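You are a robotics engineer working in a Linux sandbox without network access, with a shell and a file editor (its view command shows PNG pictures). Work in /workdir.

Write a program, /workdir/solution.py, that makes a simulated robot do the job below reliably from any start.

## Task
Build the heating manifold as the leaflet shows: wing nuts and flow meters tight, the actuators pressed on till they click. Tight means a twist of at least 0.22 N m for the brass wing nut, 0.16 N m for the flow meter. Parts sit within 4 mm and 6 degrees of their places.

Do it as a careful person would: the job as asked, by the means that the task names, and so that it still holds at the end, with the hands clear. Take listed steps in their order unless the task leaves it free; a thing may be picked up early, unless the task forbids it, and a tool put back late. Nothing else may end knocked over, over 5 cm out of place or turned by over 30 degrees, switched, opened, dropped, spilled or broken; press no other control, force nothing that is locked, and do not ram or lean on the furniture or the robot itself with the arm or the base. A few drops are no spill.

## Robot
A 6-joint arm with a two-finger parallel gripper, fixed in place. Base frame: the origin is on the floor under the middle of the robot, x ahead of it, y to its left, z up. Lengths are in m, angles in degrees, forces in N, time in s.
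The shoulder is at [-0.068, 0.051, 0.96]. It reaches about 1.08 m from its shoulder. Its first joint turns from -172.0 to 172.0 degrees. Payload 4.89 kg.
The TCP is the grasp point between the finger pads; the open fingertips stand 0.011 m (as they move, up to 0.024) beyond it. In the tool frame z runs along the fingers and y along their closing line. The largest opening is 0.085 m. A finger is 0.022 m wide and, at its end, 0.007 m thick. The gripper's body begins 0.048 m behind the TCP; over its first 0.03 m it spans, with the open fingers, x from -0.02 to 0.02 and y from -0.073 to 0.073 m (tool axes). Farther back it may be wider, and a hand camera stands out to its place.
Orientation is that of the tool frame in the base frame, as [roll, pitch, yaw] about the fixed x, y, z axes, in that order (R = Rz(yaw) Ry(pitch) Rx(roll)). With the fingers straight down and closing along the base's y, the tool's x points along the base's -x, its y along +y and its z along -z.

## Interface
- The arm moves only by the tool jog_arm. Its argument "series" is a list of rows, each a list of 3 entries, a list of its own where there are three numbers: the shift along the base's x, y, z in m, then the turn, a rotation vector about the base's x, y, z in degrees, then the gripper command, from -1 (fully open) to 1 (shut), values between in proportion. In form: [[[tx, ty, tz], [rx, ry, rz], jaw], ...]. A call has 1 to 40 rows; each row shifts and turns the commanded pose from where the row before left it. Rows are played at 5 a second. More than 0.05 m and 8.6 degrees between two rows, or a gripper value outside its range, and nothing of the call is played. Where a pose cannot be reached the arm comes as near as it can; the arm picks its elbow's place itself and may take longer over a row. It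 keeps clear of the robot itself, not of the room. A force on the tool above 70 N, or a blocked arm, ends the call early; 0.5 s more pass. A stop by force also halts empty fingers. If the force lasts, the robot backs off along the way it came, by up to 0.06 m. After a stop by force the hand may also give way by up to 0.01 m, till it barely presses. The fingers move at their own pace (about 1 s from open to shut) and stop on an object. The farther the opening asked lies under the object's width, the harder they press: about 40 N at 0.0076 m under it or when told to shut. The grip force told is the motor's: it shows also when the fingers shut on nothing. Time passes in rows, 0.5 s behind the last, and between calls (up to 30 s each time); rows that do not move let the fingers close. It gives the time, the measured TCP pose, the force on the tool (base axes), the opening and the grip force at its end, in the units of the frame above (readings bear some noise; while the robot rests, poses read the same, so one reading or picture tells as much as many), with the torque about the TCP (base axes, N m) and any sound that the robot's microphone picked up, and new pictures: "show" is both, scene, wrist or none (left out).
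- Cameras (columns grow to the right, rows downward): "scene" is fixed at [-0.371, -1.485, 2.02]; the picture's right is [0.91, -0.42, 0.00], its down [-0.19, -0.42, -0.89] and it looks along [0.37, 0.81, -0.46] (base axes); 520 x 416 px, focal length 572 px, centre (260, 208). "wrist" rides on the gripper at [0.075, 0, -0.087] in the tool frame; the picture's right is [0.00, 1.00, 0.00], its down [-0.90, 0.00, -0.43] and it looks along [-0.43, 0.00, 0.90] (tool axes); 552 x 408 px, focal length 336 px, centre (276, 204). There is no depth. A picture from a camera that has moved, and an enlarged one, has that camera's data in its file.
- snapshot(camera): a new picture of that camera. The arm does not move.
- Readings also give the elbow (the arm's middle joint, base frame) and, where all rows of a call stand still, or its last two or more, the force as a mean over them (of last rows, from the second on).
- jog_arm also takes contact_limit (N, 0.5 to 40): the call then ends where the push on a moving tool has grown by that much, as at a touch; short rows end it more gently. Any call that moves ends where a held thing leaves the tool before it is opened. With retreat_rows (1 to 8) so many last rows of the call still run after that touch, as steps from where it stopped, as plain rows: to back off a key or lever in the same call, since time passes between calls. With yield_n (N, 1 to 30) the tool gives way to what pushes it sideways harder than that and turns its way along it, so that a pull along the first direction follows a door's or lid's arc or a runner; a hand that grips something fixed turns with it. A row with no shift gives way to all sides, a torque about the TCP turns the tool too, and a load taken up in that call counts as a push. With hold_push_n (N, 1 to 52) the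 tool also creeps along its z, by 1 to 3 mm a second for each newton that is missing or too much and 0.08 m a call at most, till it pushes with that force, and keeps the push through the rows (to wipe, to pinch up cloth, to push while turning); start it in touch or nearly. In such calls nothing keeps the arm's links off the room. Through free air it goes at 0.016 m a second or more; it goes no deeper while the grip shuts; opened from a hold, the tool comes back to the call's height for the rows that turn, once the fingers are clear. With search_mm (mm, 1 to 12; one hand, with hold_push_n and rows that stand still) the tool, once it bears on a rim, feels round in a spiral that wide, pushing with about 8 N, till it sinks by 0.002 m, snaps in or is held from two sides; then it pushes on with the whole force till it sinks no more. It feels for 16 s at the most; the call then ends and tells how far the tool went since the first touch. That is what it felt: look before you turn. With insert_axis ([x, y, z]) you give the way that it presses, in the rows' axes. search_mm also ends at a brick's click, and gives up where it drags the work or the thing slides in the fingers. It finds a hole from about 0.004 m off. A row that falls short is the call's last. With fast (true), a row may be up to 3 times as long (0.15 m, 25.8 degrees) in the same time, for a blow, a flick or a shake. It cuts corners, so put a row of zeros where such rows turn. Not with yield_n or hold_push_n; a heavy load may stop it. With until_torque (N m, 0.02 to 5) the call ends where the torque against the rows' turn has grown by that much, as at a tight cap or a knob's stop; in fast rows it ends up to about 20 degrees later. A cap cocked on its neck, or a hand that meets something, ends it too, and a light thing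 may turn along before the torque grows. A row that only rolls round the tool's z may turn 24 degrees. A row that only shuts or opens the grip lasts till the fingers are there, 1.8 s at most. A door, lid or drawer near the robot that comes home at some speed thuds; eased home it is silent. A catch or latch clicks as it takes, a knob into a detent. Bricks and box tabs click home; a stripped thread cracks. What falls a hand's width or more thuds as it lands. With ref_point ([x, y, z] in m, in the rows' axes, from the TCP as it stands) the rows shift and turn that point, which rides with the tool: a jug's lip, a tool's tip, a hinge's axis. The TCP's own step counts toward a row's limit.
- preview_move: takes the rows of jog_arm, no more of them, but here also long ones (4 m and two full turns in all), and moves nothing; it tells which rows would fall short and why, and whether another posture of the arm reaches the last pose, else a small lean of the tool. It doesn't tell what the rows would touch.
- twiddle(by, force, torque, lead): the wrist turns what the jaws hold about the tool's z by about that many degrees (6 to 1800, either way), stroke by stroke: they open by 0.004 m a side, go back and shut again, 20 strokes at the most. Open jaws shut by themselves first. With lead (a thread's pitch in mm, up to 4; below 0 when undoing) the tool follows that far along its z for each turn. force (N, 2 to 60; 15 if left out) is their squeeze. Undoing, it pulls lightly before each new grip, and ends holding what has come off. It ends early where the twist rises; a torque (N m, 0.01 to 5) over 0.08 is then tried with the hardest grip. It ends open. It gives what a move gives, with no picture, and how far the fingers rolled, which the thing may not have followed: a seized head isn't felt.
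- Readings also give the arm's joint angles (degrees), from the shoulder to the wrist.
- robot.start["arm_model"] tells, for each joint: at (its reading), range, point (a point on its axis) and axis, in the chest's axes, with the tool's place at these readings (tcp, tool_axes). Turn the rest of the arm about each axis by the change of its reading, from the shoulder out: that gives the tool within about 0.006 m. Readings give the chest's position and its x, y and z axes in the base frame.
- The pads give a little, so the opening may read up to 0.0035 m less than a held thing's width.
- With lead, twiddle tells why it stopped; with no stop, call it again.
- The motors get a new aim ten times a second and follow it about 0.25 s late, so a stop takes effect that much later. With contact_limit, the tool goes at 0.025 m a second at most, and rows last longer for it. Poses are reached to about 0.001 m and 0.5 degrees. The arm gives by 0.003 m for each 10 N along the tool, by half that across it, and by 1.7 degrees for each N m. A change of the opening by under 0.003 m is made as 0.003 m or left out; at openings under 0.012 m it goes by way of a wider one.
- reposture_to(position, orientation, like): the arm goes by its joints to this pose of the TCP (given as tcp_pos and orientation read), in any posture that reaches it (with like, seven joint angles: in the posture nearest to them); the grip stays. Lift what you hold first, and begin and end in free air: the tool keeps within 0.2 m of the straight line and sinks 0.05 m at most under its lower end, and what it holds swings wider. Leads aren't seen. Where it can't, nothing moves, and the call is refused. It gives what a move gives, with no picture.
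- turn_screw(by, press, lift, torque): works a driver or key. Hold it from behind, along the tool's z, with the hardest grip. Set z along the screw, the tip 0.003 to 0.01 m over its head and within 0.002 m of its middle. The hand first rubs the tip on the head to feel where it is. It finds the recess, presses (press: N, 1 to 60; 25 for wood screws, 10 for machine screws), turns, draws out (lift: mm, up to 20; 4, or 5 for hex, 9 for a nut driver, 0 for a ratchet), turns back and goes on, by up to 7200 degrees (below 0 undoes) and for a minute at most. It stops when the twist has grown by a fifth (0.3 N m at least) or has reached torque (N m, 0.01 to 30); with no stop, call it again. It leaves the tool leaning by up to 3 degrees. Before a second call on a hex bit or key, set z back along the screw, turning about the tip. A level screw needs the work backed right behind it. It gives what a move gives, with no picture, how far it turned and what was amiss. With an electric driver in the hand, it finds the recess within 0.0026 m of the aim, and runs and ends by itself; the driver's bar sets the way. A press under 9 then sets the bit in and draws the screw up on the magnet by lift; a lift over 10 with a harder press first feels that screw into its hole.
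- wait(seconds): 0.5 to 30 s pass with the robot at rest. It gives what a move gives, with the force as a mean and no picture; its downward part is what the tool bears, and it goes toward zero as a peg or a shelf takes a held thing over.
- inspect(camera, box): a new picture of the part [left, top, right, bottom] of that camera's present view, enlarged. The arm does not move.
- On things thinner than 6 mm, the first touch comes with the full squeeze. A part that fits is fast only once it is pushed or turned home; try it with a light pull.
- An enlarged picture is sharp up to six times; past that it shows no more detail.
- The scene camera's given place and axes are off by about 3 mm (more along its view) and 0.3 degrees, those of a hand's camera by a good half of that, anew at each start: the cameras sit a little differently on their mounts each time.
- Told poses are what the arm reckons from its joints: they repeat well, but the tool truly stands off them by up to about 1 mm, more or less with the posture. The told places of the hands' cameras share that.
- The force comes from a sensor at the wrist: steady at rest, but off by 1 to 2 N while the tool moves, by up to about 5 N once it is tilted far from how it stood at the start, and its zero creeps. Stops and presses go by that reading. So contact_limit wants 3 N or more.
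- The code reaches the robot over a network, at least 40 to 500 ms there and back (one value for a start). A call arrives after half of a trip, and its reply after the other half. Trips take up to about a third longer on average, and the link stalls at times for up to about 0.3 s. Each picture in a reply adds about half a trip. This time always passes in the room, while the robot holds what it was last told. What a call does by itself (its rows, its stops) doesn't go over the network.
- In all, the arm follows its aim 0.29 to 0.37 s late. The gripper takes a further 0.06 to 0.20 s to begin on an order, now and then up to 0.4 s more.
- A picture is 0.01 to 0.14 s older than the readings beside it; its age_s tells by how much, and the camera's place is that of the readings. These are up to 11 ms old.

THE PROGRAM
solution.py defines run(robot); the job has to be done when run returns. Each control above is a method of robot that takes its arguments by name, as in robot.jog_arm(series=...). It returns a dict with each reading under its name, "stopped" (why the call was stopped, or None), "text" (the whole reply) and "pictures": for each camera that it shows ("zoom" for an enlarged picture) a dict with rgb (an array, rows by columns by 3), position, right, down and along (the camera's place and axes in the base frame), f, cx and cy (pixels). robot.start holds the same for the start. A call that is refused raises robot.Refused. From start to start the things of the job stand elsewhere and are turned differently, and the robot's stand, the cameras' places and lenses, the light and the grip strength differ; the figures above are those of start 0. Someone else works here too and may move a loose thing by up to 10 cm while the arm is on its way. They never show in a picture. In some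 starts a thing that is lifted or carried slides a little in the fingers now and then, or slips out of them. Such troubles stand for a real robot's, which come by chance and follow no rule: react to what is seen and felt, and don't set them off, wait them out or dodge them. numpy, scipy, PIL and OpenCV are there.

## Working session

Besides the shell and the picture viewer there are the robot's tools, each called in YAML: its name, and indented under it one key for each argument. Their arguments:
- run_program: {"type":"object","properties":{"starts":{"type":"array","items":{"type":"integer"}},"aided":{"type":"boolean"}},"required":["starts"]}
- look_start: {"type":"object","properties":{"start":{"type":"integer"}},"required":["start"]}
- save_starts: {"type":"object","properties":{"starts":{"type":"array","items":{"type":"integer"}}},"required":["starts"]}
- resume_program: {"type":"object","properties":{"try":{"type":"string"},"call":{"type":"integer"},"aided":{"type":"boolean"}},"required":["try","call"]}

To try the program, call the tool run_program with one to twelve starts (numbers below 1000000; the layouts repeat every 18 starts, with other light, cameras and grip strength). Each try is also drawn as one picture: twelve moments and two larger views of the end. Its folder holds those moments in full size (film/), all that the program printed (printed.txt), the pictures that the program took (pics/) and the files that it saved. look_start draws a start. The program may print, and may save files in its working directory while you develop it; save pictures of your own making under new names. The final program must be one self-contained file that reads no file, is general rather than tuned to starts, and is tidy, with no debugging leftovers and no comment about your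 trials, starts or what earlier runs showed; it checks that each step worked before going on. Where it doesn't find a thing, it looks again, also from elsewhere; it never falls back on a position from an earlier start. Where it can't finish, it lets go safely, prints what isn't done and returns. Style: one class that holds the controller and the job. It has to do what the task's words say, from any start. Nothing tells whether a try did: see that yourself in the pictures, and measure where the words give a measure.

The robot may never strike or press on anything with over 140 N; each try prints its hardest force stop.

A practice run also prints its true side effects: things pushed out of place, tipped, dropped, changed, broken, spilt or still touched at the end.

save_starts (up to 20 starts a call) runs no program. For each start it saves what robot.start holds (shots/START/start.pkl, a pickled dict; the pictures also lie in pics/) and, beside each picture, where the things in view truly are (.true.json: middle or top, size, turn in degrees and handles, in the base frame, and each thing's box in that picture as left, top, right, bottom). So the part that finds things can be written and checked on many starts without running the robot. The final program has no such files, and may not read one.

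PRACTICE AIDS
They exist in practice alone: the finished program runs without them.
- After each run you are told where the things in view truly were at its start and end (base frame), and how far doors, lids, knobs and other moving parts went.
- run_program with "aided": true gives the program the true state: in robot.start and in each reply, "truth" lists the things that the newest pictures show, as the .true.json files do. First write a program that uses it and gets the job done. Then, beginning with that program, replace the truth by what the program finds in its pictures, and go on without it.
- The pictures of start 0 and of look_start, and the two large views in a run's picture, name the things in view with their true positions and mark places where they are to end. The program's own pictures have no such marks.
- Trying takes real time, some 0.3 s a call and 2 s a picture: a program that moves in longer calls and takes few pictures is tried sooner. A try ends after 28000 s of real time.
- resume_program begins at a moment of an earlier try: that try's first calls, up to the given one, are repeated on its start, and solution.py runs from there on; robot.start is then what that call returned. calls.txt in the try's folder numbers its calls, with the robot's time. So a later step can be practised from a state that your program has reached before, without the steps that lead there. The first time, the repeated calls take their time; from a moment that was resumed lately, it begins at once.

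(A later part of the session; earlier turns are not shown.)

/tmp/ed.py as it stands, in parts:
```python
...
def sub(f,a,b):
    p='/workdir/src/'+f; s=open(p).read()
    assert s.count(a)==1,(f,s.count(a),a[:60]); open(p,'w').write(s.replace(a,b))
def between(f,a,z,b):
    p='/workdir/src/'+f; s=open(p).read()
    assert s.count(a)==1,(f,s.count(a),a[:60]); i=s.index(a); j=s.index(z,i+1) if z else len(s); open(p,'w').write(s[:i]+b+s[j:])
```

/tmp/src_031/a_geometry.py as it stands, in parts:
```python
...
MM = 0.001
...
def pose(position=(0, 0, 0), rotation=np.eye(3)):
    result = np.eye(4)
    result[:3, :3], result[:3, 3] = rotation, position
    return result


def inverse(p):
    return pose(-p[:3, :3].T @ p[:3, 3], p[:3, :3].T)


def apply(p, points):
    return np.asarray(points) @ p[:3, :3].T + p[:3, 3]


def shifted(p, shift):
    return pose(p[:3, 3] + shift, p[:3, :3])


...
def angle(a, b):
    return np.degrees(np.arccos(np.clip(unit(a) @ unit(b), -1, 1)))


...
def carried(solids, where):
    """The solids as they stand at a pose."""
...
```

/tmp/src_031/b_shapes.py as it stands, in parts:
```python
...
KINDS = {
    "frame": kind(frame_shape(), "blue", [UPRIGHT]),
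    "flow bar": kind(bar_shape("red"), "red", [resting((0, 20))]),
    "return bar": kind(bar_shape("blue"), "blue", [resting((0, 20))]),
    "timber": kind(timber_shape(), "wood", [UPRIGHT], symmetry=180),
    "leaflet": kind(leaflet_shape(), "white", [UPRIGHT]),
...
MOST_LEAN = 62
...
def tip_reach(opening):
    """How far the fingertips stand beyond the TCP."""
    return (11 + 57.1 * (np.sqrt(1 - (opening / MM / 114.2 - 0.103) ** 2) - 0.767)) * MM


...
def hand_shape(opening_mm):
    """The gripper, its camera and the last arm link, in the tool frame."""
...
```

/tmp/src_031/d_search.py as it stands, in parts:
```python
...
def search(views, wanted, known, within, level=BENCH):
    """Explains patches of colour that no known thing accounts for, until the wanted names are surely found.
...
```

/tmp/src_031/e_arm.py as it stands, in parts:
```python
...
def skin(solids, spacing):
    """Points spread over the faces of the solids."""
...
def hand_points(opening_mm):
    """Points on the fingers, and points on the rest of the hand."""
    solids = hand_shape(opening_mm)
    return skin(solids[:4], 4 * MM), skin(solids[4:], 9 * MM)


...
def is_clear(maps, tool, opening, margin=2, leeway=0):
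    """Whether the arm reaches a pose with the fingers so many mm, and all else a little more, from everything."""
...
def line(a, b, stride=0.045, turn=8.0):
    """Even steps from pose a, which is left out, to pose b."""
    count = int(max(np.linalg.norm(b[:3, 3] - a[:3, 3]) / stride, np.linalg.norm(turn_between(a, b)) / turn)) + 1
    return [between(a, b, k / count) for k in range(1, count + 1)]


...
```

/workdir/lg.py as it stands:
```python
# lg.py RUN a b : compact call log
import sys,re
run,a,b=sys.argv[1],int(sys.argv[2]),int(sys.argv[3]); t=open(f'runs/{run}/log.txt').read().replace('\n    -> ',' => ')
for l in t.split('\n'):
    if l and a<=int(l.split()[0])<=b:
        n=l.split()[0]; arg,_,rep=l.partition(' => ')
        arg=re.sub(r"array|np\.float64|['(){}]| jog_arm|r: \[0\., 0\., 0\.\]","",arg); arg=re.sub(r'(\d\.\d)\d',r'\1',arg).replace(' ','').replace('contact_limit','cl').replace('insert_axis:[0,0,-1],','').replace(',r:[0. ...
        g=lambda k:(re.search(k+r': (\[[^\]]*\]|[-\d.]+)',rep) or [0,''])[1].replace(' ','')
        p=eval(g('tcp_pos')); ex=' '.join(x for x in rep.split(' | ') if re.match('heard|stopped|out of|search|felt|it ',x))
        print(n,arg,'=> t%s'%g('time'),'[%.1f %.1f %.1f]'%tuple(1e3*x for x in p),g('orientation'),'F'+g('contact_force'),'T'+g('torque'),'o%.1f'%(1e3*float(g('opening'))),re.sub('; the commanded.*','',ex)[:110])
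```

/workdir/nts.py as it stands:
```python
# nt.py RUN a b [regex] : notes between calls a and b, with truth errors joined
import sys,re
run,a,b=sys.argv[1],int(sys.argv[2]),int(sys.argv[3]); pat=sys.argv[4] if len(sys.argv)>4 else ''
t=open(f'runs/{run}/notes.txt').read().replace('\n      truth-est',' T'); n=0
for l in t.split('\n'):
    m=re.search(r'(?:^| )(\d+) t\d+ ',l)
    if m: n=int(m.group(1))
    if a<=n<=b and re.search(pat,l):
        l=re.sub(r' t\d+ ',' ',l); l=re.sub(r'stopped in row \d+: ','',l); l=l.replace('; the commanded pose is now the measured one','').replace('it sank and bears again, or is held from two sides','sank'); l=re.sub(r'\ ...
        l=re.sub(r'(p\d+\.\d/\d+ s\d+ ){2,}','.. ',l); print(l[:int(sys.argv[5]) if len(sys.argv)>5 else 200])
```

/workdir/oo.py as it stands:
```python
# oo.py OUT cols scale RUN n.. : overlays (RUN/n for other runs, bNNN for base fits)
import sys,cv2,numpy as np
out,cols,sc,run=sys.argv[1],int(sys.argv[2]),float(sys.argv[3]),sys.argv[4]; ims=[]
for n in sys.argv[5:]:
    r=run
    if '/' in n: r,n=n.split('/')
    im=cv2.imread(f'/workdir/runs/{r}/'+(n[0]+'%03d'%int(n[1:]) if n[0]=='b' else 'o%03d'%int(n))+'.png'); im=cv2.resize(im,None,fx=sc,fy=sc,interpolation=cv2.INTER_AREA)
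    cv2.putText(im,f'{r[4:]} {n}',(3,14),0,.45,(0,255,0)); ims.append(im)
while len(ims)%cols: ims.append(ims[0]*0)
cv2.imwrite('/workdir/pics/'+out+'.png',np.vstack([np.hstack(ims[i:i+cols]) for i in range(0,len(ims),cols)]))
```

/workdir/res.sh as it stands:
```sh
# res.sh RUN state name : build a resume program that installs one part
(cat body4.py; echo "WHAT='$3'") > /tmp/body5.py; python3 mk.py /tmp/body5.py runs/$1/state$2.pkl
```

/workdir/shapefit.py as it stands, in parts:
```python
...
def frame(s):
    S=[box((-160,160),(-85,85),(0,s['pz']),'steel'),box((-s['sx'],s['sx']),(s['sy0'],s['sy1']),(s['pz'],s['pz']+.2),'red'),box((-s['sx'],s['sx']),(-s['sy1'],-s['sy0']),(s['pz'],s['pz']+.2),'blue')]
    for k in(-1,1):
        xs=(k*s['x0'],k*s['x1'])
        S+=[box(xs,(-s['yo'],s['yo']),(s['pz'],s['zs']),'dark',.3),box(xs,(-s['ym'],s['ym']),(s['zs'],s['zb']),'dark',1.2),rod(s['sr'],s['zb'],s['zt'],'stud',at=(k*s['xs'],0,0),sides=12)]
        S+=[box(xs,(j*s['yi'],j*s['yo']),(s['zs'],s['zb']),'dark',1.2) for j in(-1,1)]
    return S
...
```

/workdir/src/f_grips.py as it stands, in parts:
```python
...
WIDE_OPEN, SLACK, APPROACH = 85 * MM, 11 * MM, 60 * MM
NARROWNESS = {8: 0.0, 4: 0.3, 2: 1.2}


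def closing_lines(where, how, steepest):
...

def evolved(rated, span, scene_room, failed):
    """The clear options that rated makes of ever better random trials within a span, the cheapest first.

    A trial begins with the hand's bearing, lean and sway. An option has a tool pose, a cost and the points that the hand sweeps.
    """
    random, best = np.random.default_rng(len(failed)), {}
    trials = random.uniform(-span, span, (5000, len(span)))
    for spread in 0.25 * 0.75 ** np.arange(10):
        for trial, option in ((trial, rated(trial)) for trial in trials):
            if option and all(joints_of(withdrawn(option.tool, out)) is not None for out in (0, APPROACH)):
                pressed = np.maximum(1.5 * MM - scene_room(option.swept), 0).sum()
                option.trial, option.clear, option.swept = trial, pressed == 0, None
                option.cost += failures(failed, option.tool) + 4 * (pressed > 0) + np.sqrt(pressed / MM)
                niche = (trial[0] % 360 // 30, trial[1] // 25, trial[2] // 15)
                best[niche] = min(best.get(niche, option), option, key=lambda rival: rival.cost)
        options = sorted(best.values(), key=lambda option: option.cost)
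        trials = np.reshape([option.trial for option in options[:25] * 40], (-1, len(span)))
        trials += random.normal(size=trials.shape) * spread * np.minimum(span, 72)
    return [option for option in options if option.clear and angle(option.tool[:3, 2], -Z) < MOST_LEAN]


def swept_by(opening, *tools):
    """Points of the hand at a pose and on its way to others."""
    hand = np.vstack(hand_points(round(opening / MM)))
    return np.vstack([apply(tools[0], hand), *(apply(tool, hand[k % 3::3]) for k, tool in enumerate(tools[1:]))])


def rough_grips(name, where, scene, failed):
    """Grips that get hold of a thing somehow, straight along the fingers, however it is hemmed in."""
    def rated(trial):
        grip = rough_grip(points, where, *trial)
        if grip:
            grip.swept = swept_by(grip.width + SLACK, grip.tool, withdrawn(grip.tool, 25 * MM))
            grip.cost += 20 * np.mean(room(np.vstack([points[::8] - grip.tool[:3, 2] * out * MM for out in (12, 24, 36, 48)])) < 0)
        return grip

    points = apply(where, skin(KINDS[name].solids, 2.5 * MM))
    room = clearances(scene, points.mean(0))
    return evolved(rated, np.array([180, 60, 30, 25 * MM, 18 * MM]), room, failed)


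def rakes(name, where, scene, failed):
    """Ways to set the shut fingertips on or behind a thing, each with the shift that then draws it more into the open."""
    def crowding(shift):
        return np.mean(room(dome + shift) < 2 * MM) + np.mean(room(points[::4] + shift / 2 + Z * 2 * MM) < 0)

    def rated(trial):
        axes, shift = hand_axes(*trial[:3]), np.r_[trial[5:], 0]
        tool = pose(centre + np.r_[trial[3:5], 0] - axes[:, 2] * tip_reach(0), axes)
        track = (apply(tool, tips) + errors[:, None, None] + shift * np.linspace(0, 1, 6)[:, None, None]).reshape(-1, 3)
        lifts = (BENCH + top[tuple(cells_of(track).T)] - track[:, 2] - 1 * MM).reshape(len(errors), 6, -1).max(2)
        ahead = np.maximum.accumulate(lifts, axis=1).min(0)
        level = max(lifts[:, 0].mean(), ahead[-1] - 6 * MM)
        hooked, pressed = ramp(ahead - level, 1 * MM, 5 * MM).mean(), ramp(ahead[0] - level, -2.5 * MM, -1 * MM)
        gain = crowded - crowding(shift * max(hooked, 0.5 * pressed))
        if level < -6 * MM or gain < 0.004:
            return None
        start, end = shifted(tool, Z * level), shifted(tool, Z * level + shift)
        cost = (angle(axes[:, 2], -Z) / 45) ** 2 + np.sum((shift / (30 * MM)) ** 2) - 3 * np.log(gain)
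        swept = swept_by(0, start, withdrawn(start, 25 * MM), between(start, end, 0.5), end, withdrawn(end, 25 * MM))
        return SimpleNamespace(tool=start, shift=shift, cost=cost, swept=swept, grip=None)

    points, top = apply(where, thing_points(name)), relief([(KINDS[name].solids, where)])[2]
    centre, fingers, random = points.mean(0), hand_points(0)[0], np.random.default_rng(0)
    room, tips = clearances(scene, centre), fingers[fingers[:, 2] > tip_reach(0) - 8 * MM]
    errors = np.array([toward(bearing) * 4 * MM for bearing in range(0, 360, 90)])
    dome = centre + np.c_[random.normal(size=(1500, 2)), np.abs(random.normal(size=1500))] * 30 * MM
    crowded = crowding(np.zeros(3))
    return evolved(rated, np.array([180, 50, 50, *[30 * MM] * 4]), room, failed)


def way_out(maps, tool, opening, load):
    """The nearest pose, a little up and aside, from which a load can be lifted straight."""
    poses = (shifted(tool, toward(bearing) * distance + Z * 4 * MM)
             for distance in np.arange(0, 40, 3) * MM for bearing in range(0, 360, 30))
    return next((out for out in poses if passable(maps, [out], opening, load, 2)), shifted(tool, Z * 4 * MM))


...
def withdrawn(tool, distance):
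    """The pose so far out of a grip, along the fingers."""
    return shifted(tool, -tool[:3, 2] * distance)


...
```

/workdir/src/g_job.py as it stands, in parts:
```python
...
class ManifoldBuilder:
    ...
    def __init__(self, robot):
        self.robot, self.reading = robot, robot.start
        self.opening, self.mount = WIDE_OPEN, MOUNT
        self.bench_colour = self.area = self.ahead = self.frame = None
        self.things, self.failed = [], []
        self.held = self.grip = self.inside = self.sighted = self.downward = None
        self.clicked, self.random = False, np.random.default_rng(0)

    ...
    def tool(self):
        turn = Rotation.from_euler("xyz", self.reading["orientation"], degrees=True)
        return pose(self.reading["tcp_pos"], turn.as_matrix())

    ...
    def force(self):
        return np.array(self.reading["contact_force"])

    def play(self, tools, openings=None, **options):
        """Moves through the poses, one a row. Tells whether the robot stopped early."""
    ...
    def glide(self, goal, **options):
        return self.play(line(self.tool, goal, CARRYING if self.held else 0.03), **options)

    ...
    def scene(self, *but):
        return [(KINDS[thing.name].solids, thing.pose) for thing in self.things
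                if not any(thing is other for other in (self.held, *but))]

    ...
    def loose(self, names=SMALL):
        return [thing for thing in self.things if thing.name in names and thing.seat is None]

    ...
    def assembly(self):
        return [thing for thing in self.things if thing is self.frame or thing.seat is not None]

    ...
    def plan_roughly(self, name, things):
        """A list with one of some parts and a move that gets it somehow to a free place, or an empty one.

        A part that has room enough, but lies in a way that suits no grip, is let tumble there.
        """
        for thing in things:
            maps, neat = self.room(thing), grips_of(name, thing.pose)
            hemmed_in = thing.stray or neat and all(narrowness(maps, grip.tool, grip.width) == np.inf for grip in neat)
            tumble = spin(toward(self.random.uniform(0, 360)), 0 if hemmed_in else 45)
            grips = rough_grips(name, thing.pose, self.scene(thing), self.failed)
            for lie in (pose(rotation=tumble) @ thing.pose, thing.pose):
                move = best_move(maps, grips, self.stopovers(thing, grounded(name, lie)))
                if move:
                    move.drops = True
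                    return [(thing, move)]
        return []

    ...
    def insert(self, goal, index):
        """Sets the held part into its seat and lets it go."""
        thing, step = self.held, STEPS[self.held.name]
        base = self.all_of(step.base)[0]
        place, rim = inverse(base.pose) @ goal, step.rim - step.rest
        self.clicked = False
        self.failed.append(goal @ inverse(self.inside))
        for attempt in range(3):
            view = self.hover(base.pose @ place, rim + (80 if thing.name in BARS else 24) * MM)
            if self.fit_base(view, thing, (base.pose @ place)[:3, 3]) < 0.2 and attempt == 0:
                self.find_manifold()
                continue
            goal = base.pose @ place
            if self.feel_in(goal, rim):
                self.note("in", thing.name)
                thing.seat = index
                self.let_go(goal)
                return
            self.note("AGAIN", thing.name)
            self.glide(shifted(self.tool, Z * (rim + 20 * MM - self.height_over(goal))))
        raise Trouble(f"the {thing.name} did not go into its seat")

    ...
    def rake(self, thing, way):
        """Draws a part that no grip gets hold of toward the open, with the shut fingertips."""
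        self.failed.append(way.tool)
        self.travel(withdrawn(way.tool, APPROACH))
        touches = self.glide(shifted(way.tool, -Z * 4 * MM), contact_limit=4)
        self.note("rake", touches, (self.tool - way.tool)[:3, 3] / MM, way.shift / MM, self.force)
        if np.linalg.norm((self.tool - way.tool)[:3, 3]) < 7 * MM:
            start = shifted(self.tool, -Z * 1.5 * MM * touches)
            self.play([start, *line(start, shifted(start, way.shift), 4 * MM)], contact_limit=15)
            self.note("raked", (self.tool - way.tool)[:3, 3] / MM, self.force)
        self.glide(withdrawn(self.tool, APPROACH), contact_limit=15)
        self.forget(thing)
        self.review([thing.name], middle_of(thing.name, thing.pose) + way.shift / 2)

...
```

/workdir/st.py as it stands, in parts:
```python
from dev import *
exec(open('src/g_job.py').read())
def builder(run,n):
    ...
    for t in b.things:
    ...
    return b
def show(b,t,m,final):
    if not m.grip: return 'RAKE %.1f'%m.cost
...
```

```bash
cd /workdir && python3 nts.py 032_start36 976 2000 "plan|rake|STRAY|TROUBLE" | sed 's/stock [a-z]* [0-9.]* [0-9.]* | //g' | cut -c1-120 | head -60; python3 lg.py 032_start36 607 609 | cut -c1-260;  python3 lg.py 032_start36 809 812 | cut -c1-260; python3 lg.py 032_start36 837 840 | cut -c1-260; python3 oo.py a 3 0.8 032_start36 606 808 1038 1150 1269 1381
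```

```text
982 plan ring 0 ring DRAG 21 8.96
984 rake False [0.1 -0.2 -3.5] [16.1 -23.3 0. ] [-2. -0.2 0.7]
985 raked [16. -22.4 -4.4] [-2.1 0.5 -0.2]
1010 STRAY ring 0.82 91 [-116.8 20.9 21. ] T ring [0.2 -0.8 -1. ]
1010 plan ring 0 ring DRAG 11 9.43
1012 rake True [0.5 -0.4 -2.9] [7.6 -28.4 0. ] [-1.8 0.1 -0.2]
1013 raked [5.2 -14.7 -1.4] [-0.9 0.2 0.1]
1038 STRAY ring 0.79 89 [-117. 20.9 20.1] T ring [0.4 -1.1 -0.1]
1038 plan ring 0 ring DRAG 35 10.30
1040 rake True [1.1 -1.2 -2. ] [14.3 -23.3 0. ] [-2.7 0.7 0.5]
1041 raked [14.4 -24. -3.6] [-3.3 1.3 -0.6]
1066 STRAY ring 0.82 89 [-117. 20.9 20.9] T ring [0.4 -1. -0.9]
1066 plan ring 0 ring DRAG 11 8.74
1068 rake False [-0.1 0.1 -1.7] [-8.2 -10.3 0. ] [-1.5 -1.2 2.6]
1069 raked [-7.9 -10.4 -2.9] [0.1 1.2 0.7]
1094 STRAY ring 0.78 88 [-117.7 9. 18.8] T ring [1. -1.1 1.2]
1094 plan ring 0 ring DRAG 5 3.64
1096 rake False [-0.2 -0.6 -2.5] [3.8 -9.3 0. ] [-0.6 0.4 1.1]
1097 raked [4.1 -7.9 -1.8] [0.8 7. 4.2]
1122 STRAY ring 0.80 88 [-117.3 8.5 20. ] T ring [1.1 -0.5 0. ]
1122 plan ring 0 ring DRAG 9 7.22
1124 rake True [-0.8 -0.7 -0.9] [5.7 -16.7 0. ] [-1.8 -0.1 0.1]
1125 raked [4.6 -16.2 -2. ] [-0.4 2.2 0.2]
1150 STRAY ring 0.79 3 [-111.2 13.5 13.7] T ring [1.5 -0.9 0.3]
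1150 plan ring 0 ring DRAG 21 6.66
1152 rake True [0.8 -0.7 0.2] [14. -18.7 0. ] [-2.1 0.4 -0.2]
1153 raked [14. -19.7 -1.9] [-2.5 0.6 -0.6]
1178 STRAY ring 0.78 4 [-111.2 13.4 14.2] T ring [0.6 -0.8 -0.2]
1178 TROUBLE no ring got to its seat
1185 plan ring 0 ring DRAG 24 7.50
1187 rake True [-0.2 -1. -2.1] [13.9 -16.4 0. ] [-2.4 1. 0. ]
1188 raked [13.4 -16.6 -4.1] [-2.7 1.1 -0.3]
1213 STRAY ring 0.79 175 [-111.3 11.8 14.3] T ring [1.6 -0.8 -0.3]
1213 plan ring 0 ring DRAG 32 8.79
1215 rake True [0.5 -0.6 -0.5] [11.2 -22.5 0. ] [-2.4 1. 0.6]
1216 raked [11.9 -24. -2. ] [-3. 1.6 -0.6]
1241 STRAY ring 0.79 4 [-110.4 10.6 14.6] T ring [1. -0.3 -0.6]
1241 plan ring 0 ring DRAG 24 8.81
1243 rake False [-0.2 0.1 -3.2] [12.2 -17.8 0. ] [-2.6 0.5 -0.8]
1244 raked [12. -18. -4.2] [-2.4 1. -0.9]
1269 STRAY ring 0.79 4 [-110.4 10.8 14.2] T ring [0.8 -0.4 -0.2]
1269 plan ring 0 ring DRAG 30 10.43
1271 rake True [0. -2. -1.1] [17.8 -32.1 0. ] [-2.9 0.3 0.6]
1272 raked [18.4 -34. -2.3] [-3.2 1. -0.9]
1297 STRAY ring 0.80 174 [-110.8 11.2 14.6] T ring [1.8 -1. -0.6]
1297 plan ring 0 ring DRAG 33 9.06
1299 rake True [0.8 -0.6 -1.1] [12.5 -14.5 0. ] [-2.7 0. -0.4]
1300 raked [13.2 -15.2 -3. ] [-3. 1.1 -0.6]
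1325 STRAY ring 0.79 4 [-111.3 12.9 14.3] T ring [0.7 -0.4 -0.3]
1325 plan ring 0 ring DRAG 31 6.62
1327 rake True [0.2 -0.9 -1.9] [10.5 -14.9 0. ] [-2.7 0.8 0. ]
1328 raked [10.1 -15.8 -2.4] [-4.5 0.9 2.1]
1353 STRAY ring 0.81 169 [-95.6 12.6 13.1] T ring [0.2 -1. 0.9]
1353 plan ring 0 ring DRAG 10 10.52
1355 rake True [0.3 -1.7 2.9] [24.5 -31.2 0. ] [-1.9 0.5 -1.5]
1356 raked [15. -22.5 0.7] [-4.4 2.3 -0.7]
1381 STRAY ring 0.80 166 [-95.7 12.8 13. ] T ring [0. -1.2 1. ]
1381 TROUBLE no ring got to its seat
607 n36,d:[-34.2,6.3,-80.9],r:[3.9,33.0,-248.2],jaw:1.0 => t1514.8 [494.9 734.1 855.8] [-169.7,-9.2,57.3] F[-1.2,0.6,-0.1] T[-0.08,-0.16,0.02] o0.0 
608 cl:4,n3,d:[-4.1,13.6,-61.6],r:[-0.0,-0.0,-0.1],jaw:1.0 => t1517.9 [492.4 744.6 810.0] [-169.6,-9.2,57.4] F[-0.8,0.3,-0.1] T[-0.09,-0.17,0.02] o0.0 stopped in row 3: the force on the tool changed by as much as was asked
609 cl:15,n2,d:[4.0,-13.7,58.2],jaw:1.0 => t1521.1 [495.5 730.4 868.4] [-169.7,-9.2,57.3] F[-1.4,0.8,-1.1] T[-0.09,-0.18,-0.02] o0.0 
809 n7,d:[-35.8,18.0,-76.6],r:[0.4,-6.4,16.9],jaw:1.0 => t2085.2 [487.4 742.7 856.8] [-175.3,-4.0,-34.4] F[-0.6,-0.7,-0.6] T[0.09,-0.1,0.05] o0.0 
810 cl:4,n3,d:[6.6,1.8,-63.4],r:[0.2,-0.1,0.1],jaw:1.0 => t2088.7 [494.3 744.5 796.2] [-175.3,-3.9,-34.4] F[-0.8,-0.7,-0.5] T[0.09,-0.12,0.04] o0.0 stopped in row 3: the force on the tool changed by as much as was asked
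811 cl:15,n4,d:[-3.2,-10.8,-1.5],jaw:1.0 => t2090.3 [490.9 733.5 794.7] [-174.9,-3.7,-34.4] F[-0.5,-0.2,-0.7] T[0.03,-0.09,0.01] o0.0 
812 cl:15,n3,d:[-6.2,-2.2,59.6],jaw:1.0 => t2093.5 [484.6 731.6 854.1] [-174.9,-3.7,-34.4] F[-0.9,-0.3,-1.3] T[0.05,-0.15,-0.01] o0.0 
837 n25,d:[-33.2,10.5,-80.1],r:[7.6,16.5,-163.0],jaw:1.0 => t2172.8 [490.0 735.3 854.9] [172.1,-7.0,145.4] F[-1.0,-0.2,-0.2] T[0.03,-0.17,0.03] o0.0 
838 cl:4,n3,d:[-0.6,10.9,-63.0],r:[-0.0,0.0,0.0],jaw:1.0 => t2176.6 [489.7 746.3 795.5] [172.1,-7.0,145.4] F[-1.4,-0.5,0.1] T[0.04,-0.2,0.02] o0.0 stopped in row 3: the force on the tool changed by as much as was asked
839 cl:15,n4,d:[-3.3,-8.7,-1.5],jaw:1.0 => t2178.2 [486.8 738.2 794.5] [172.1,-7.0,145.5] F[0.5,3.4,0.5] T[-0.16,-0.08,0.04] o0.0 
840 cl:15,n2,d:[1.3,-10.9,58.9],jaw:1.0 => t2181.4 [487.6 726.4 852.4] [172.1,-7.0,145.4] F[-1.1,0.3,-1.1] T[0.0,-0.16,0.0] o0.0 
```

View /workdir/pics/a.png

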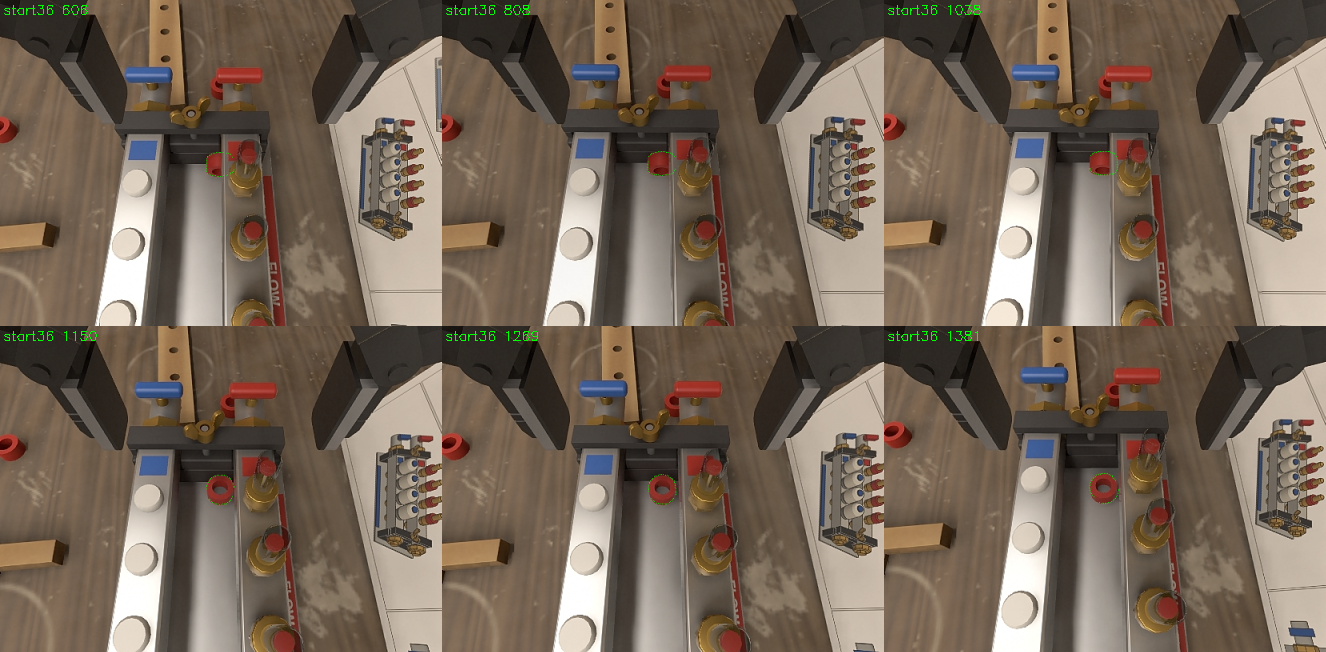

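```bash
cd /workdir && cat > /tmp/e4.py <<'E'
import sys; sys.path.insert(0,'/tmp')
from ed import *
between('f_grips.py','def swept_by','def rough_grips','''def swept_by(opening, tool, *shifts):
    """Points of the hand at a pose, and points spread over what it passes on its way out and by the shifts."""
    hand = apply(tool, np.vstack(hand_points(round(opening / MM))))
    shares = (np.arange(len(hand))[:, None] * 0.618) % 1
    return np.vstack([hand, hand - tool[:3, 2] * APPROACH * shares ** 2, *(hand + shift * shares for shift in shifts)])


''')
sub('f_grips.py','swept_by(grip.width + SLACK, grip.tool, withdrawn(grip.tool, 25 * MM))','swept_by(grip.width + SLACK, grip.tool)')
sub('f_grips.py','swept = swept_by(0, start, withdrawn(start, 25 * MM), between(start, end, 0.5), end, withdrawn(end, 25 * MM))','swept = np.vstack([swept_by(0, start, shift), swept_by(0, end)[::2]])')
sub('f_grips.py','np.abs(random.normal(size=1500))] * 30 * MM','np.abs(random.normal(size=1500))] * 38 * MM')
sub('f_grips.py','np.sum((shift / (30 * MM)) ** 2)','np.sum((shift / (45 * MM)) ** 2)')
sub('f_grips.py','max(hooked, 0.5 * pressed)','max(hooked, 0.7 * pressed)')
sub('g_job.py','''        touches = self.glide(shifted(way.tool, -Z * 4 * MM), contact_limit=4)
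''','''        push = {"hold_push_n": max(self.force[2] + 6, 1), "insert_axis": [0, 0, -1]}
        touches = self.glide(shifted(way.tool, -Z * 5 * MM), contact_limit=4)
''')
sub('g_job.py','''            start = shifted(self.tool, -Z * 1.5 * MM * touches)
            self.play([start, *line(start, shifted(start, way.shift), 4 * MM)], contact_limit=15)
''','''            stroke = line(self.tool, shifted(self.tool, way.shift), 3 * MM)
            self.play([self.tool] * 4 + stroke, contact_limit=20, **(push if touches else {}))
''')
E
python3 /tmp/e4.py; sed -i 's/        b.persist(\[name\],functools.partial(b.install,name,index)); print(.DONE.)/        b.install(name,index); print("DONE")/' body4.py; cat body4.py; sh res.sh 031_start36 578 ring
```

```text
def run(robot):
    b=Dev(robot)
    try:
        name,index=next((n,i) for n,i in b.open_seats() if n==WHAT)
        b.install(name,index); print("DONE")
    except Exception as e:
        import traceback; b.out.write(traceback.format_exc()); b.out.flush(); print('EXC',repr(e)[:150])
```

resume_program:
  try: "031_start36"
  call: 578
  aided: true

```text
start 36: the program ran to its end; ended at 1408 s after 0 calls; force stops 0; side effects: none; picture: runs/033_start36/film.png
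truly, at the start (base frame, m): manifold frame middle [0.552, 0.66, 0.785], turned -51.0 degrees; flow bar middle [0.401, 0.459, 0.78], turned -46.0 degrees; return bar middle [0.457, 0.514, 0.78], turned -46.0 degrees; bar clamp middle [0.593, 0.342, 0.75], turned 133.0 degrees; bar clamp middle [0.644, 0.246, 0.75], turned -145.0 degrees; lock ring middle [0.166, 0.901, 0.747], turned 111.0 degrees; lock ring middle [0.424, 0.863, 0.747], turned 125.0 degrees; lock ring middle [0.215, 0.605, 0.747], turned 64.0 degrees; lock ring middle [0.256, 0.643, 0.747], turned -46.0 degrees; brass wing nut middle [0.724, 0.121, 0.748], turned 83.0 degrees; brass wing nut middle [0.712, 0.296, 0.748], turned 146.0 degrees; flow meter middle [0.284, 0.737, 0.752], turned -113.0 degrees; valve actuator middle [0.703, 0.443, 0.761], turned -110.0 degrees; flow meter middle [0.188, 0.711, 0.752], turned 168.0 degrees; valve actuator middle [0.77, 0.334, 0.761], turned 71.0 degrees; flow meter middle [0.492, 0.947, 0.752], turned 60.0 degrees
truly, at the end (base frame, m): manifold frame middle [0.551, 0.66, 0.785], turned -51.0 degrees; flow bar middle [0.575, 0.701, 0.794], turned -51.0 degrees; return bar middle [0.505, 0.646, 0.794], turned -51.0 degrees; bar clamp middle [0.636, 0.556, 0.809], turned -51.0 degrees; bar clamp middle [0.466, 0.766, 0.809], turned 129.0 degrees; lock ring middle [0.498, 0.767, 0.761], turned -141.0 degrees; lock ring middle [0.424, 0.863, 0.747], turned 125.0 degrees; lock ring middle [0.215, 0.605, 0.747], turned 64.0 degrees; lock ring middle [0.256, 0.643, 0.747], turned -46.0 degrees; brass wing nut middle [0.466, 0.765, 0.83], turned 70.0 degrees; brass wing nut middle [0.636, 0.555, 0.83], turned 100.0 degrees; flow meter middle [0.539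, 0.747, 0.843], turned -45.0 degrees; valve actuator middle [0.703, 0.443, 0.761], turned -110.0 degrees; flow meter middle [0.57, 0.708, 0.843], turned -71.0 degrees; valve actuator middle [0.77, 0.334, 0.761], turned 71.0 degrees; flow meter middle [0.633, 0.63, 0.843], turned -125.0 degrees
EXC Trouble('no ring can be taken')
```

```bash
cd /workdir && python3 nts.py 033_start36 0 2000 "plan|rake|STRAY|TROUBLE" | sed 's/stock [a-z]* [0-9.]* [0-9.]* | //g' | cut -c1-120 | head -60
```

```text
 thing, move, final = self.plan(name, index)
 File "solution.py", line 1705, in plan
 return *self.plan_rescue(name, strays), False
 File "solution.py", line 1729, in plan_rescue
 return min(options, key=lambda option: option[1].cost) if options else self.plan_room(name, things)
 File "solution.py", line 1756, in plan_room
```

```bash
cd /workdir && export OMP_NUM_THREADS=1 OPENBLAS_NUM_THREADS=1; cat > /tmp/t7.py <<'E'
import sys,time; sys.path.insert(0,'/workdir')
from st import *
src=open('/workdir/src/f_grips.py').read(); i=src.index('def evolved'); exec(src[i:src.index('def way_out')].replace('return [option for option in options if option.clear and angle(option.tool[:3, 2], -Z) < MOST_LEAN]','return options,scene_room').replace('pressed == 0, None','pressed == 0, option.swept'))
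for a in sys.argv[1:]:
    run,n,name=a.split(':'); b=builder(run,int(n)); t=max(b.loose([name])[::-1],key=lambda t:t.stray); F=inverse(b.frame.pose); t0=time.time()
    R,room=rakes(name,t.pose,b.scene(t),[]); maps=b.room(); print(a,len(R),sum(r.clear for r in R))
    for g in R[:5]+[r for r in R if r.clear][:3]:
        T=F@g.tool; d=room(g.swept); k=d.argmin(); print('  %.1f'%g.cost,g.clear,'z',T[:3,2].round(2),'y',T[:3,1].round(2),'tip',(apply(T,Z*tip_reach(0))*1e3).round(),'shift',(F[:3,:3]@g.shift*1e3).round(),is_clear(maps,withdrawn(g.tool,APPROACH),0),'%.1f'%(d[k]*1e3),(apply(F,g.swept[k])*1e3).round())
E
timeout 500 python3 /tmp/t7.py 031_start36:578:ring 032_start36:1178:ring 031_start38:578:ring
```

```text
031_start36:578:ring 199 2
  9.1 True z [-0.2   0.12 -0.97] y [-0.98 -0.    0.2 ] tip [-108.   10.   35.] shift [ 23. -17.   0.] True 1.6 [-128.  -10.   82.]
  10.1 True z [-0.49  0.14 -0.86] y [-0.86 -0.17  0.47] tip [-114.   11.   38.] shift [  7. -17.   0.] True 1.8 [-86.  26.  70.]
  13.7 False z [-0.19  0.06 -0.98] y [ 0.98 -0.05 -0.19] tip [-104.   12.   35.] shift [ -2. -21.   0.] True 1.3 [-88. -31.  71.]
  14.2 False z [-0.53  0.14 -0.84] y [-0.85 -0.13  0.51] tip [-116.   11.   38.] shift [  0. -18.   0.] True 1.3 [-79. -26.  66.]
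  14.5 False z [-0.23  0.04 -0.97] y [-0.95  0.2   0.23] tip [-105.   11.   35.] shift [ 16. -20.   0.] True 0.1 [-78.  42. 135.]
  9.1 True z [-0.2   0.12 -0.97] y [-0.98 -0.    0.2 ] tip [-108.   10.   35.] shift [ 23. -17.   0.] True 1.6 [-128.  -10.   82.]
  10.1 True z [-0.49  0.14 -0.86] y [-0.86 -0.17  0.47] tip [-114.   11.   38.] shift [  7. -17.   0.] True 1.8 [-86.  26.  70.]
032_start36:1178:ring 246 13
  7.4 True z [-0.3   0.26 -0.92] y [-0.95 -0.19  0.26] tip [-97.  15.  23.] shift [22. -2.  0.] True 2.0 [-75.  25.  63.]
  7.5 True z [-0.45  0.18 -0.87] y [-0.87 -0.3   0.39] tip [-112.    8.   27.] shift [32. -2.  0.] True 1.5 [-22.  36. 136.]
  7.5 True z [-0.41  0.26 -0.87] y [ 0.87  0.39 -0.29] tip [-105.   13.   26.] shift [30. -1.  0.] True 1.9 [-53.  26.  69.]
  7.6 True z [-0.48  0.19 -0.86] y [-0.85 -0.34  0.4 ] tip [-112.    8.   27.] shift [32. -2.  0.] True 2.1 [-70.  41. 137.]
  7.6 True z [-0.39  0.31 -0.87] y [ 0.89  0.37 -0.27] tip [-106.   16.   27.] shift [29. -1.  0.] True 1.7 [-126.  -11.  104.]
  7.4 True z [-0.3   0.26 -0.92] y [-0.95 -0.19  0.26] tip [-97.  15.  23.] shift [22. -2.  0.] True 2.0 [-75.  25.  63.]
  7.5 True z [-0.45  0.18 -0.87] y [-0.87 -0.3   0.39] tip [-112.    8.   27.] shift [32. -2.  0.] True 1.5 [-22.  36. 136.]
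  7.5 True z [-0.41  0.26 -0.87] y [ 0.87  0.39 -0.29] tip [-105.   13.   26.] shift [30. -1.  0.] True 1.9 [-53.  26.  69.]
031_start38:578:ring 242 21
  7.3 True z [ 0.2  -0.01 -0.98] y [-0.92  0.33 -0.19] tip [-68.  93.  24.] shift [-0. 36.  0.] True 6.3 [-30.  58. 125.]
  7.3 True z [ 0.23 -0.03 -0.97] y [-0.97  0.06 -0.23] tip [-79.  84.  22.] shift [-3. 34.  0.] True 1.7 [-78.  65.  63.]
  7.3 True z [ 0.2   0.   -0.98] y [-0.96  0.21 -0.2 ] tip [-71.  92.  24.] shift [-3. 36.  0.] True 3.0 [-86.  46. 131.]
  7.3 True z [ 0.28  0.   -0.96] y [-0.92  0.28 -0.26] tip [-68.  90.  24.] shift [ 0. 36.  0.] True 5.2 [-73.  68.  71.]
  7.3 True z [ 0.27  0.01 -0.96] y [-0.96  0.14 -0.26] tip [-71.  88.  24.] shift [-0. 36.  0.] True 3.9 [-72.  67.  65.]
  7.3 True z [ 0.2  -0.01 -0.98] y [-0.92  0.33 -0.19] tip [-68.  93.  24.] shift [-0. 36.  0.] True 6.3 [-30.  58. 125.]
  7.3 True z [ 0.23 -0.03 -0.97] y [-0.97  0.06 -0.23] tip [-79.  84.  22.] shift [-3. 34.  0.] True 1.7 [-78.  65.  63.]
  7.3 True z [ 0.2   0.   -0.98] y [-0.96  0.21 -0.2 ] tip [-71.  92.  24.] shift [-3. 36.  0.] True 3.0 [-86.  46. 131.]
```

```bash
cd /workdir && cat > /tmp/e5.py <<'E'
import sys; sys.path.insert(0,'/tmp')
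from ed import *
sub('f_grips.py','''    random, best = np.random.default_rng(len(failed)), {}
    trials = random.uniform(-span, span, (5000, len(span)))
    for spread in 0.25 * 0.75 ** np.arange(10):''','''    trials, best = CHANCE.uniform(-span, span, (6000, len(span))), {}
    for spread in 0.25 * 0.8 ** np.arange(13):''')
sub('f_grips.py','trials += random.normal(size=trials.shape) * spread * np.minimum','trials += CHANCE.normal(size=trials.shape) * spread * np.minimum')
sub('f_grips.py','np.maximum(1.5 * MM - scene_room','np.maximum(1 * MM - scene_room')
sub('f_grips.py','''NARROWNESS = {8: 0.0, 4: 0.3, 2: 1.2}
''','''NARROWNESS = {8: 0.0, 4: 0.3, 2: 1.2}
CHANCE = np.random.default_rng(0)
''')
sub('f_grips.py','''    centre, fingers, random = points.mean(0), hand_points(0)[0], np.random.default_rng(0)
''','''    centre, fingers = points.mean(0), hand_points(0)[0]
''')
sub('f_grips.py','np.c_[random.normal(size=(1500, 2)), np.abs(random.normal(size=1500))]','np.c_[CHANCE.normal(size=(1500, 2)), np.abs(CHANCE.normal(size=1500))]')
sub('g_job.py','self.clicked, self.random = False, np.random.default_rng(0)','self.clicked = False')
sub('g_job.py','self.random.uniform','CHANCE.uniform')
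E
python3 /tmp/e5.py; sh res.sh 031_start36 578 ring
```

```text
(no output)
```

resume_program:
  try: "031_start36"
  call: 578
  aided: true

```text
start 36: the program ran to its end; ended at 1996 s after 193 calls; force stops 0; side effects: none; picture: runs/034_start36/film.png
truly, at the start (base frame, m): manifold frame middle [0.552, 0.66, 0.785], turned -51.0 degrees; flow bar middle [0.401, 0.459, 0.78], turned -46.0 degrees; return bar middle [0.457, 0.514, 0.78], turned -46.0 degrees; bar clamp middle [0.593, 0.342, 0.75], turned 133.0 degrees; bar clamp middle [0.644, 0.246, 0.75], turned -145.0 degrees; lock ring middle [0.166, 0.901, 0.747], turned 111.0 degrees; lock ring middle [0.424, 0.863, 0.747], turned 125.0 degrees; lock ring middle [0.215, 0.605, 0.747], turned 64.0 degrees; lock ring middle [0.256, 0.643, 0.747], turned -46.0 degrees; brass wing nut middle [0.724, 0.121, 0.748], turned 83.0 degrees; brass wing nut middle [0.712, 0.296, 0.748], turned 146.0 degrees; flow meter middle [0.284, 0.737, 0.752], turned -113.0 degrees; valve actuator middle [0.703, 0.443, 0.761], turned -110.0 degrees; flow meter middle [0.188, 0.711, 0.752], turned 168.0 degrees; valve actuator middle [0.77, 0.334, 0.761], turned 71.0 degrees; flow meter middle [0.492, 0.947, 0.752], turned 60.0 degrees
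truly, at the end (base frame, m): manifold frame middle [0.551, 0.66, 0.785], turned -51.0 degrees; flow bar middle [0.575, 0.701, 0.794], turned -51.0 degrees; return bar middle [0.504, 0.646, 0.794], turned -51.0 degrees; bar clamp middle [0.636, 0.556, 0.809], turned -51.0 degrees; bar clamp middle [0.466, 0.766, 0.809], turned 129.0 degrees; lock ring middle [0.497, 0.767, 0.761], turned -141.0 degrees; lock ring middle [0.424, 0.863, 0.747], turned 125.0 degrees; lock ring middle [0.215, 0.605, 0.747], turned 64.0 degrees; lock ring middle [0.256, 0.643, 0.747], turned -46.0 degrees; brass wing nut middle [0.466, 0.765, 0.83], turned 67.0 degrees; brass wing nut middle [0.636, 0.555, 0.83], turned 100.0 degrees; flow meter middle [0.539, 0.747, 0.843], turned -45.0 degrees; valve actuator middle [0.703, 0.443, 0.761], turned -110.0 degrees; flow meter middle [0.57, 0.708, 0.843], turned -71.0 degrees; valve actuator middle [0.77, 0.334, 0.761], turned 71.0 degrees; flow meter middle [0.633, 0.63, 0.843], turned -125.0 degrees
EXC Trouble('no ring got to its seat')
```

```bash
cd /workdir && python3 nts.py 034_start36 0 2000 "plan|rake|STRAY|TROUBLE" | sed 's/stock [a-z]* [0-9.]* [0-9.]* | //g' | cut -c1-120 | head -60
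```

```text
578 plan ring 0 ring DRAG 11 8.68
580 rake True [0.8 -1.7 -0.3] [7. -38.8 0. ] [-0.8 0.3 -0.2]
581 raked [8.4 -37.9 -26.1] [2.9 12. 4.1]
606 STRAY ring 0.79 90 [-116.4 25.8 22. ] T ring [0.8 -0.4 -1. ]
606 plan ring 0 ring DRAG 13 9.27
608 rake True [0.7 -4.1 10.2] [4.6 -30. 0. ] [-0.3 -0.3 -0.3]
633 STRAY ring 0.78 90 [-116.4 25.5 22.4] T ring [1. -0.3 -1.4]
633 plan ring 0 ring DRAG 10 9.15
635 rake False [0.1 0.3 -4.4] [-2.3 -20.9 0. ] [-1.2 0. 0.9]
636 raked [-2.6 -20.7 -4.5] [-1.2 0.6 -0.6]
661 STRAY ring 0.78 90 [-116.7 25.9 22.2] T ring [1. -0.7 -1.1]
661 plan ring 0 ring DRAG 13 9.31
663 rake True [0.9 -0.4 -1.2] [23.4 -58.4 0. ] [-0.2 0.2 -0.3]
664 raked [12.3 -32.6 -15.9] [-2.5 4.1 0.5]
689 STRAY ring 0.80 89 [-116.2 25.5 22.6] T ring [1. -0.1 -1.6]
689 plan ring 0 ring DRAG 9 8.58
691 rake False [0. 0.2 -3.4] [4.7 -24.5 0. ] [-0.6 -0.4 0.3]
692 raked [4.2 -23.8 -4. ] [-0.9 0.6 -0.5]
717 STRAY ring 0.80 91 [-116.3 25.5 22.8] T ring [0. -0.3 -1.8]
717 plan ring 0 ring DRAG 8 9.75
719 rake True [1.2 -0.9 6.9] [1.8 -31.8 0. ] [-0.8 0.2 -1.2]
744 STRAY ring 0.79 91 [-116.1 25.4 22.8] T ring [-0. -0. -1.7]
744 plan ring 0 ring DRAG 11 8.14
746 rake True [1. -2.5 10.6] [4.7 -29.5 0. ] [-0.6 -0.2 -0.5]
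771 STRAY ring 0.79 91 [-116.6 25.5 22.5] T ring [0.2 -0.4 -1.4]
```

```bash
cd /workdir && export OMP_NUM_THREADS=1 OPENBLAS_NUM_THREADS=1; cat > /tmp/t8.py <<'E'
import sys,time,re; sys.path.insert(0,'/workdir')
from st import *
b=builder('031_start36',578); F=inverse(b.frame.pose); t=[t for t in b.loose(['ring']) if t.stray][0]
H=skin(hand_shape(0),1.5*MM)
for run,n in (('034',608),('034',719),('034',746),('032',608),('032',664),('032',950),('034',580),('034',663)):
    L=open(f'runs/{run}_start36/log.txt').read().split('\n'); l=L[[i for i,x in enumerate(L) if x.startswith(f'{n} ')][0]+1]
    p=eval(re.search(r'tcp_pos: (\[.*?\])',l)[1]); o=eval(re.search(r'orientation: (\[.*?\])',l)[1]); T=pose(p,Rotation.from_euler('xyz',o,degrees=True).as_matrix())
    P=apply(T,H); out=[]
    for th in b.assembly()+[t]:
        for s in carried(KINDS[th.name].solids,th.pose):
            d=(P@s.planes[:,:3].T+s.planes[:,3]).max(1); k=d.argmin(); out.append((round(d[k]*1e3,1),th.name,(H[k]*1e3).round(),(apply(F,P[k])*1e3).round()))
    print(run,n,(F@T)[:3,2].round(2),(F@T)[:3,1].round(2)); [print('    ',*x) for x in sorted(out,key=lambda x:x[0])[:3]]
E
timeout 500 python3 /tmp/t8.py
```

```text
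034 608 [-0.19  0.12 -0.97] [-0.92 -0.37  0.13]
     -0.9 nut [  6.  36. -28.] [-126.  -15.  100.]
     2.1 nut [ -7.  28. -20.] [-125.    1.   93.]
     2.6 meter [-14. -67. -73.] [-30.  36. 134.]
034 719 [-0.15  0.01 -0.99] [-0.97 -0.19  0.14]
     -0.5 nut [ 14.  34. -27.] [-128.   -9.   98.]
     0.9 nut [  4.  28. -20.] [-126.    2.   91.]
     1.2 meter [-14. -67. -78.] [-29.  37. 135.]
034 746 [-0.17  0.09 -0.98] [ 0.93  0.35 -0.12]
     -0.8 nut [ -6. -36. -28.] [-127.  -13.  102.]
     2.0 meter [ 14.  67. -73.] [-31.  38. 135.]
     2.6 nut [  4. -28. -20.] [-124.    0.   94.]
032 608 [-0.22  0.09 -0.97] [ 0.92  0.34 -0.18]
     -0.4 nut [ -8. -35. -27.] [-125.  -14.  102.]
     1.2 meter [ 14.  67. -73.] [-28.  37. 131.]
     3.4 nut [  6. -26. -19.] [-124.    3.   94.]
032 664 [-0.2   0.09 -0.98] [-0.92 -0.37  0.15]
     -0.5 nut [  6.  36. -28.] [-126.  -13.  102.]
     0.5 meter [-14. -67. -76.] [-29.  39. 136.]
     2.6 nut [ -5.  28. -20.] [-124.    0.   94.]
032 950 [-0.25  0.08 -0.97] [-0.96 -0.14  0.24]
     -0.5 nut [ 13.  36. -28.] [-127.  -12.  102.]
     3.2 nut [  6.  30. -21.] [-124.   -3.   94.]
     5.4 flow bar [-11.  -7.  24.] [-102.   22.   44.]
034 580 [-0.18  0.08 -0.98] [ 0.98 -0.04 -0.18]
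     -0.4 nut [-13. -35. -27.] [-128.   -4.   91.]
     0.5 nut [-14. -37. -29.] [-129.   -5.   93.]
     0.5 ring [11. -7. 24.] [-108.   23.   37.]
034 663 [-0.2   0.1  -0.97] [-0.97  0.13  0.21]
     -1.1 meter [-41.  -8. -78.] [-68.  44. 134.]
     -0.9 nut [ 13.  35. -27.] [-129.    1.   90.]
     -0.1 ring [-4.  7. 24.] [-109.   20.   35.]
```

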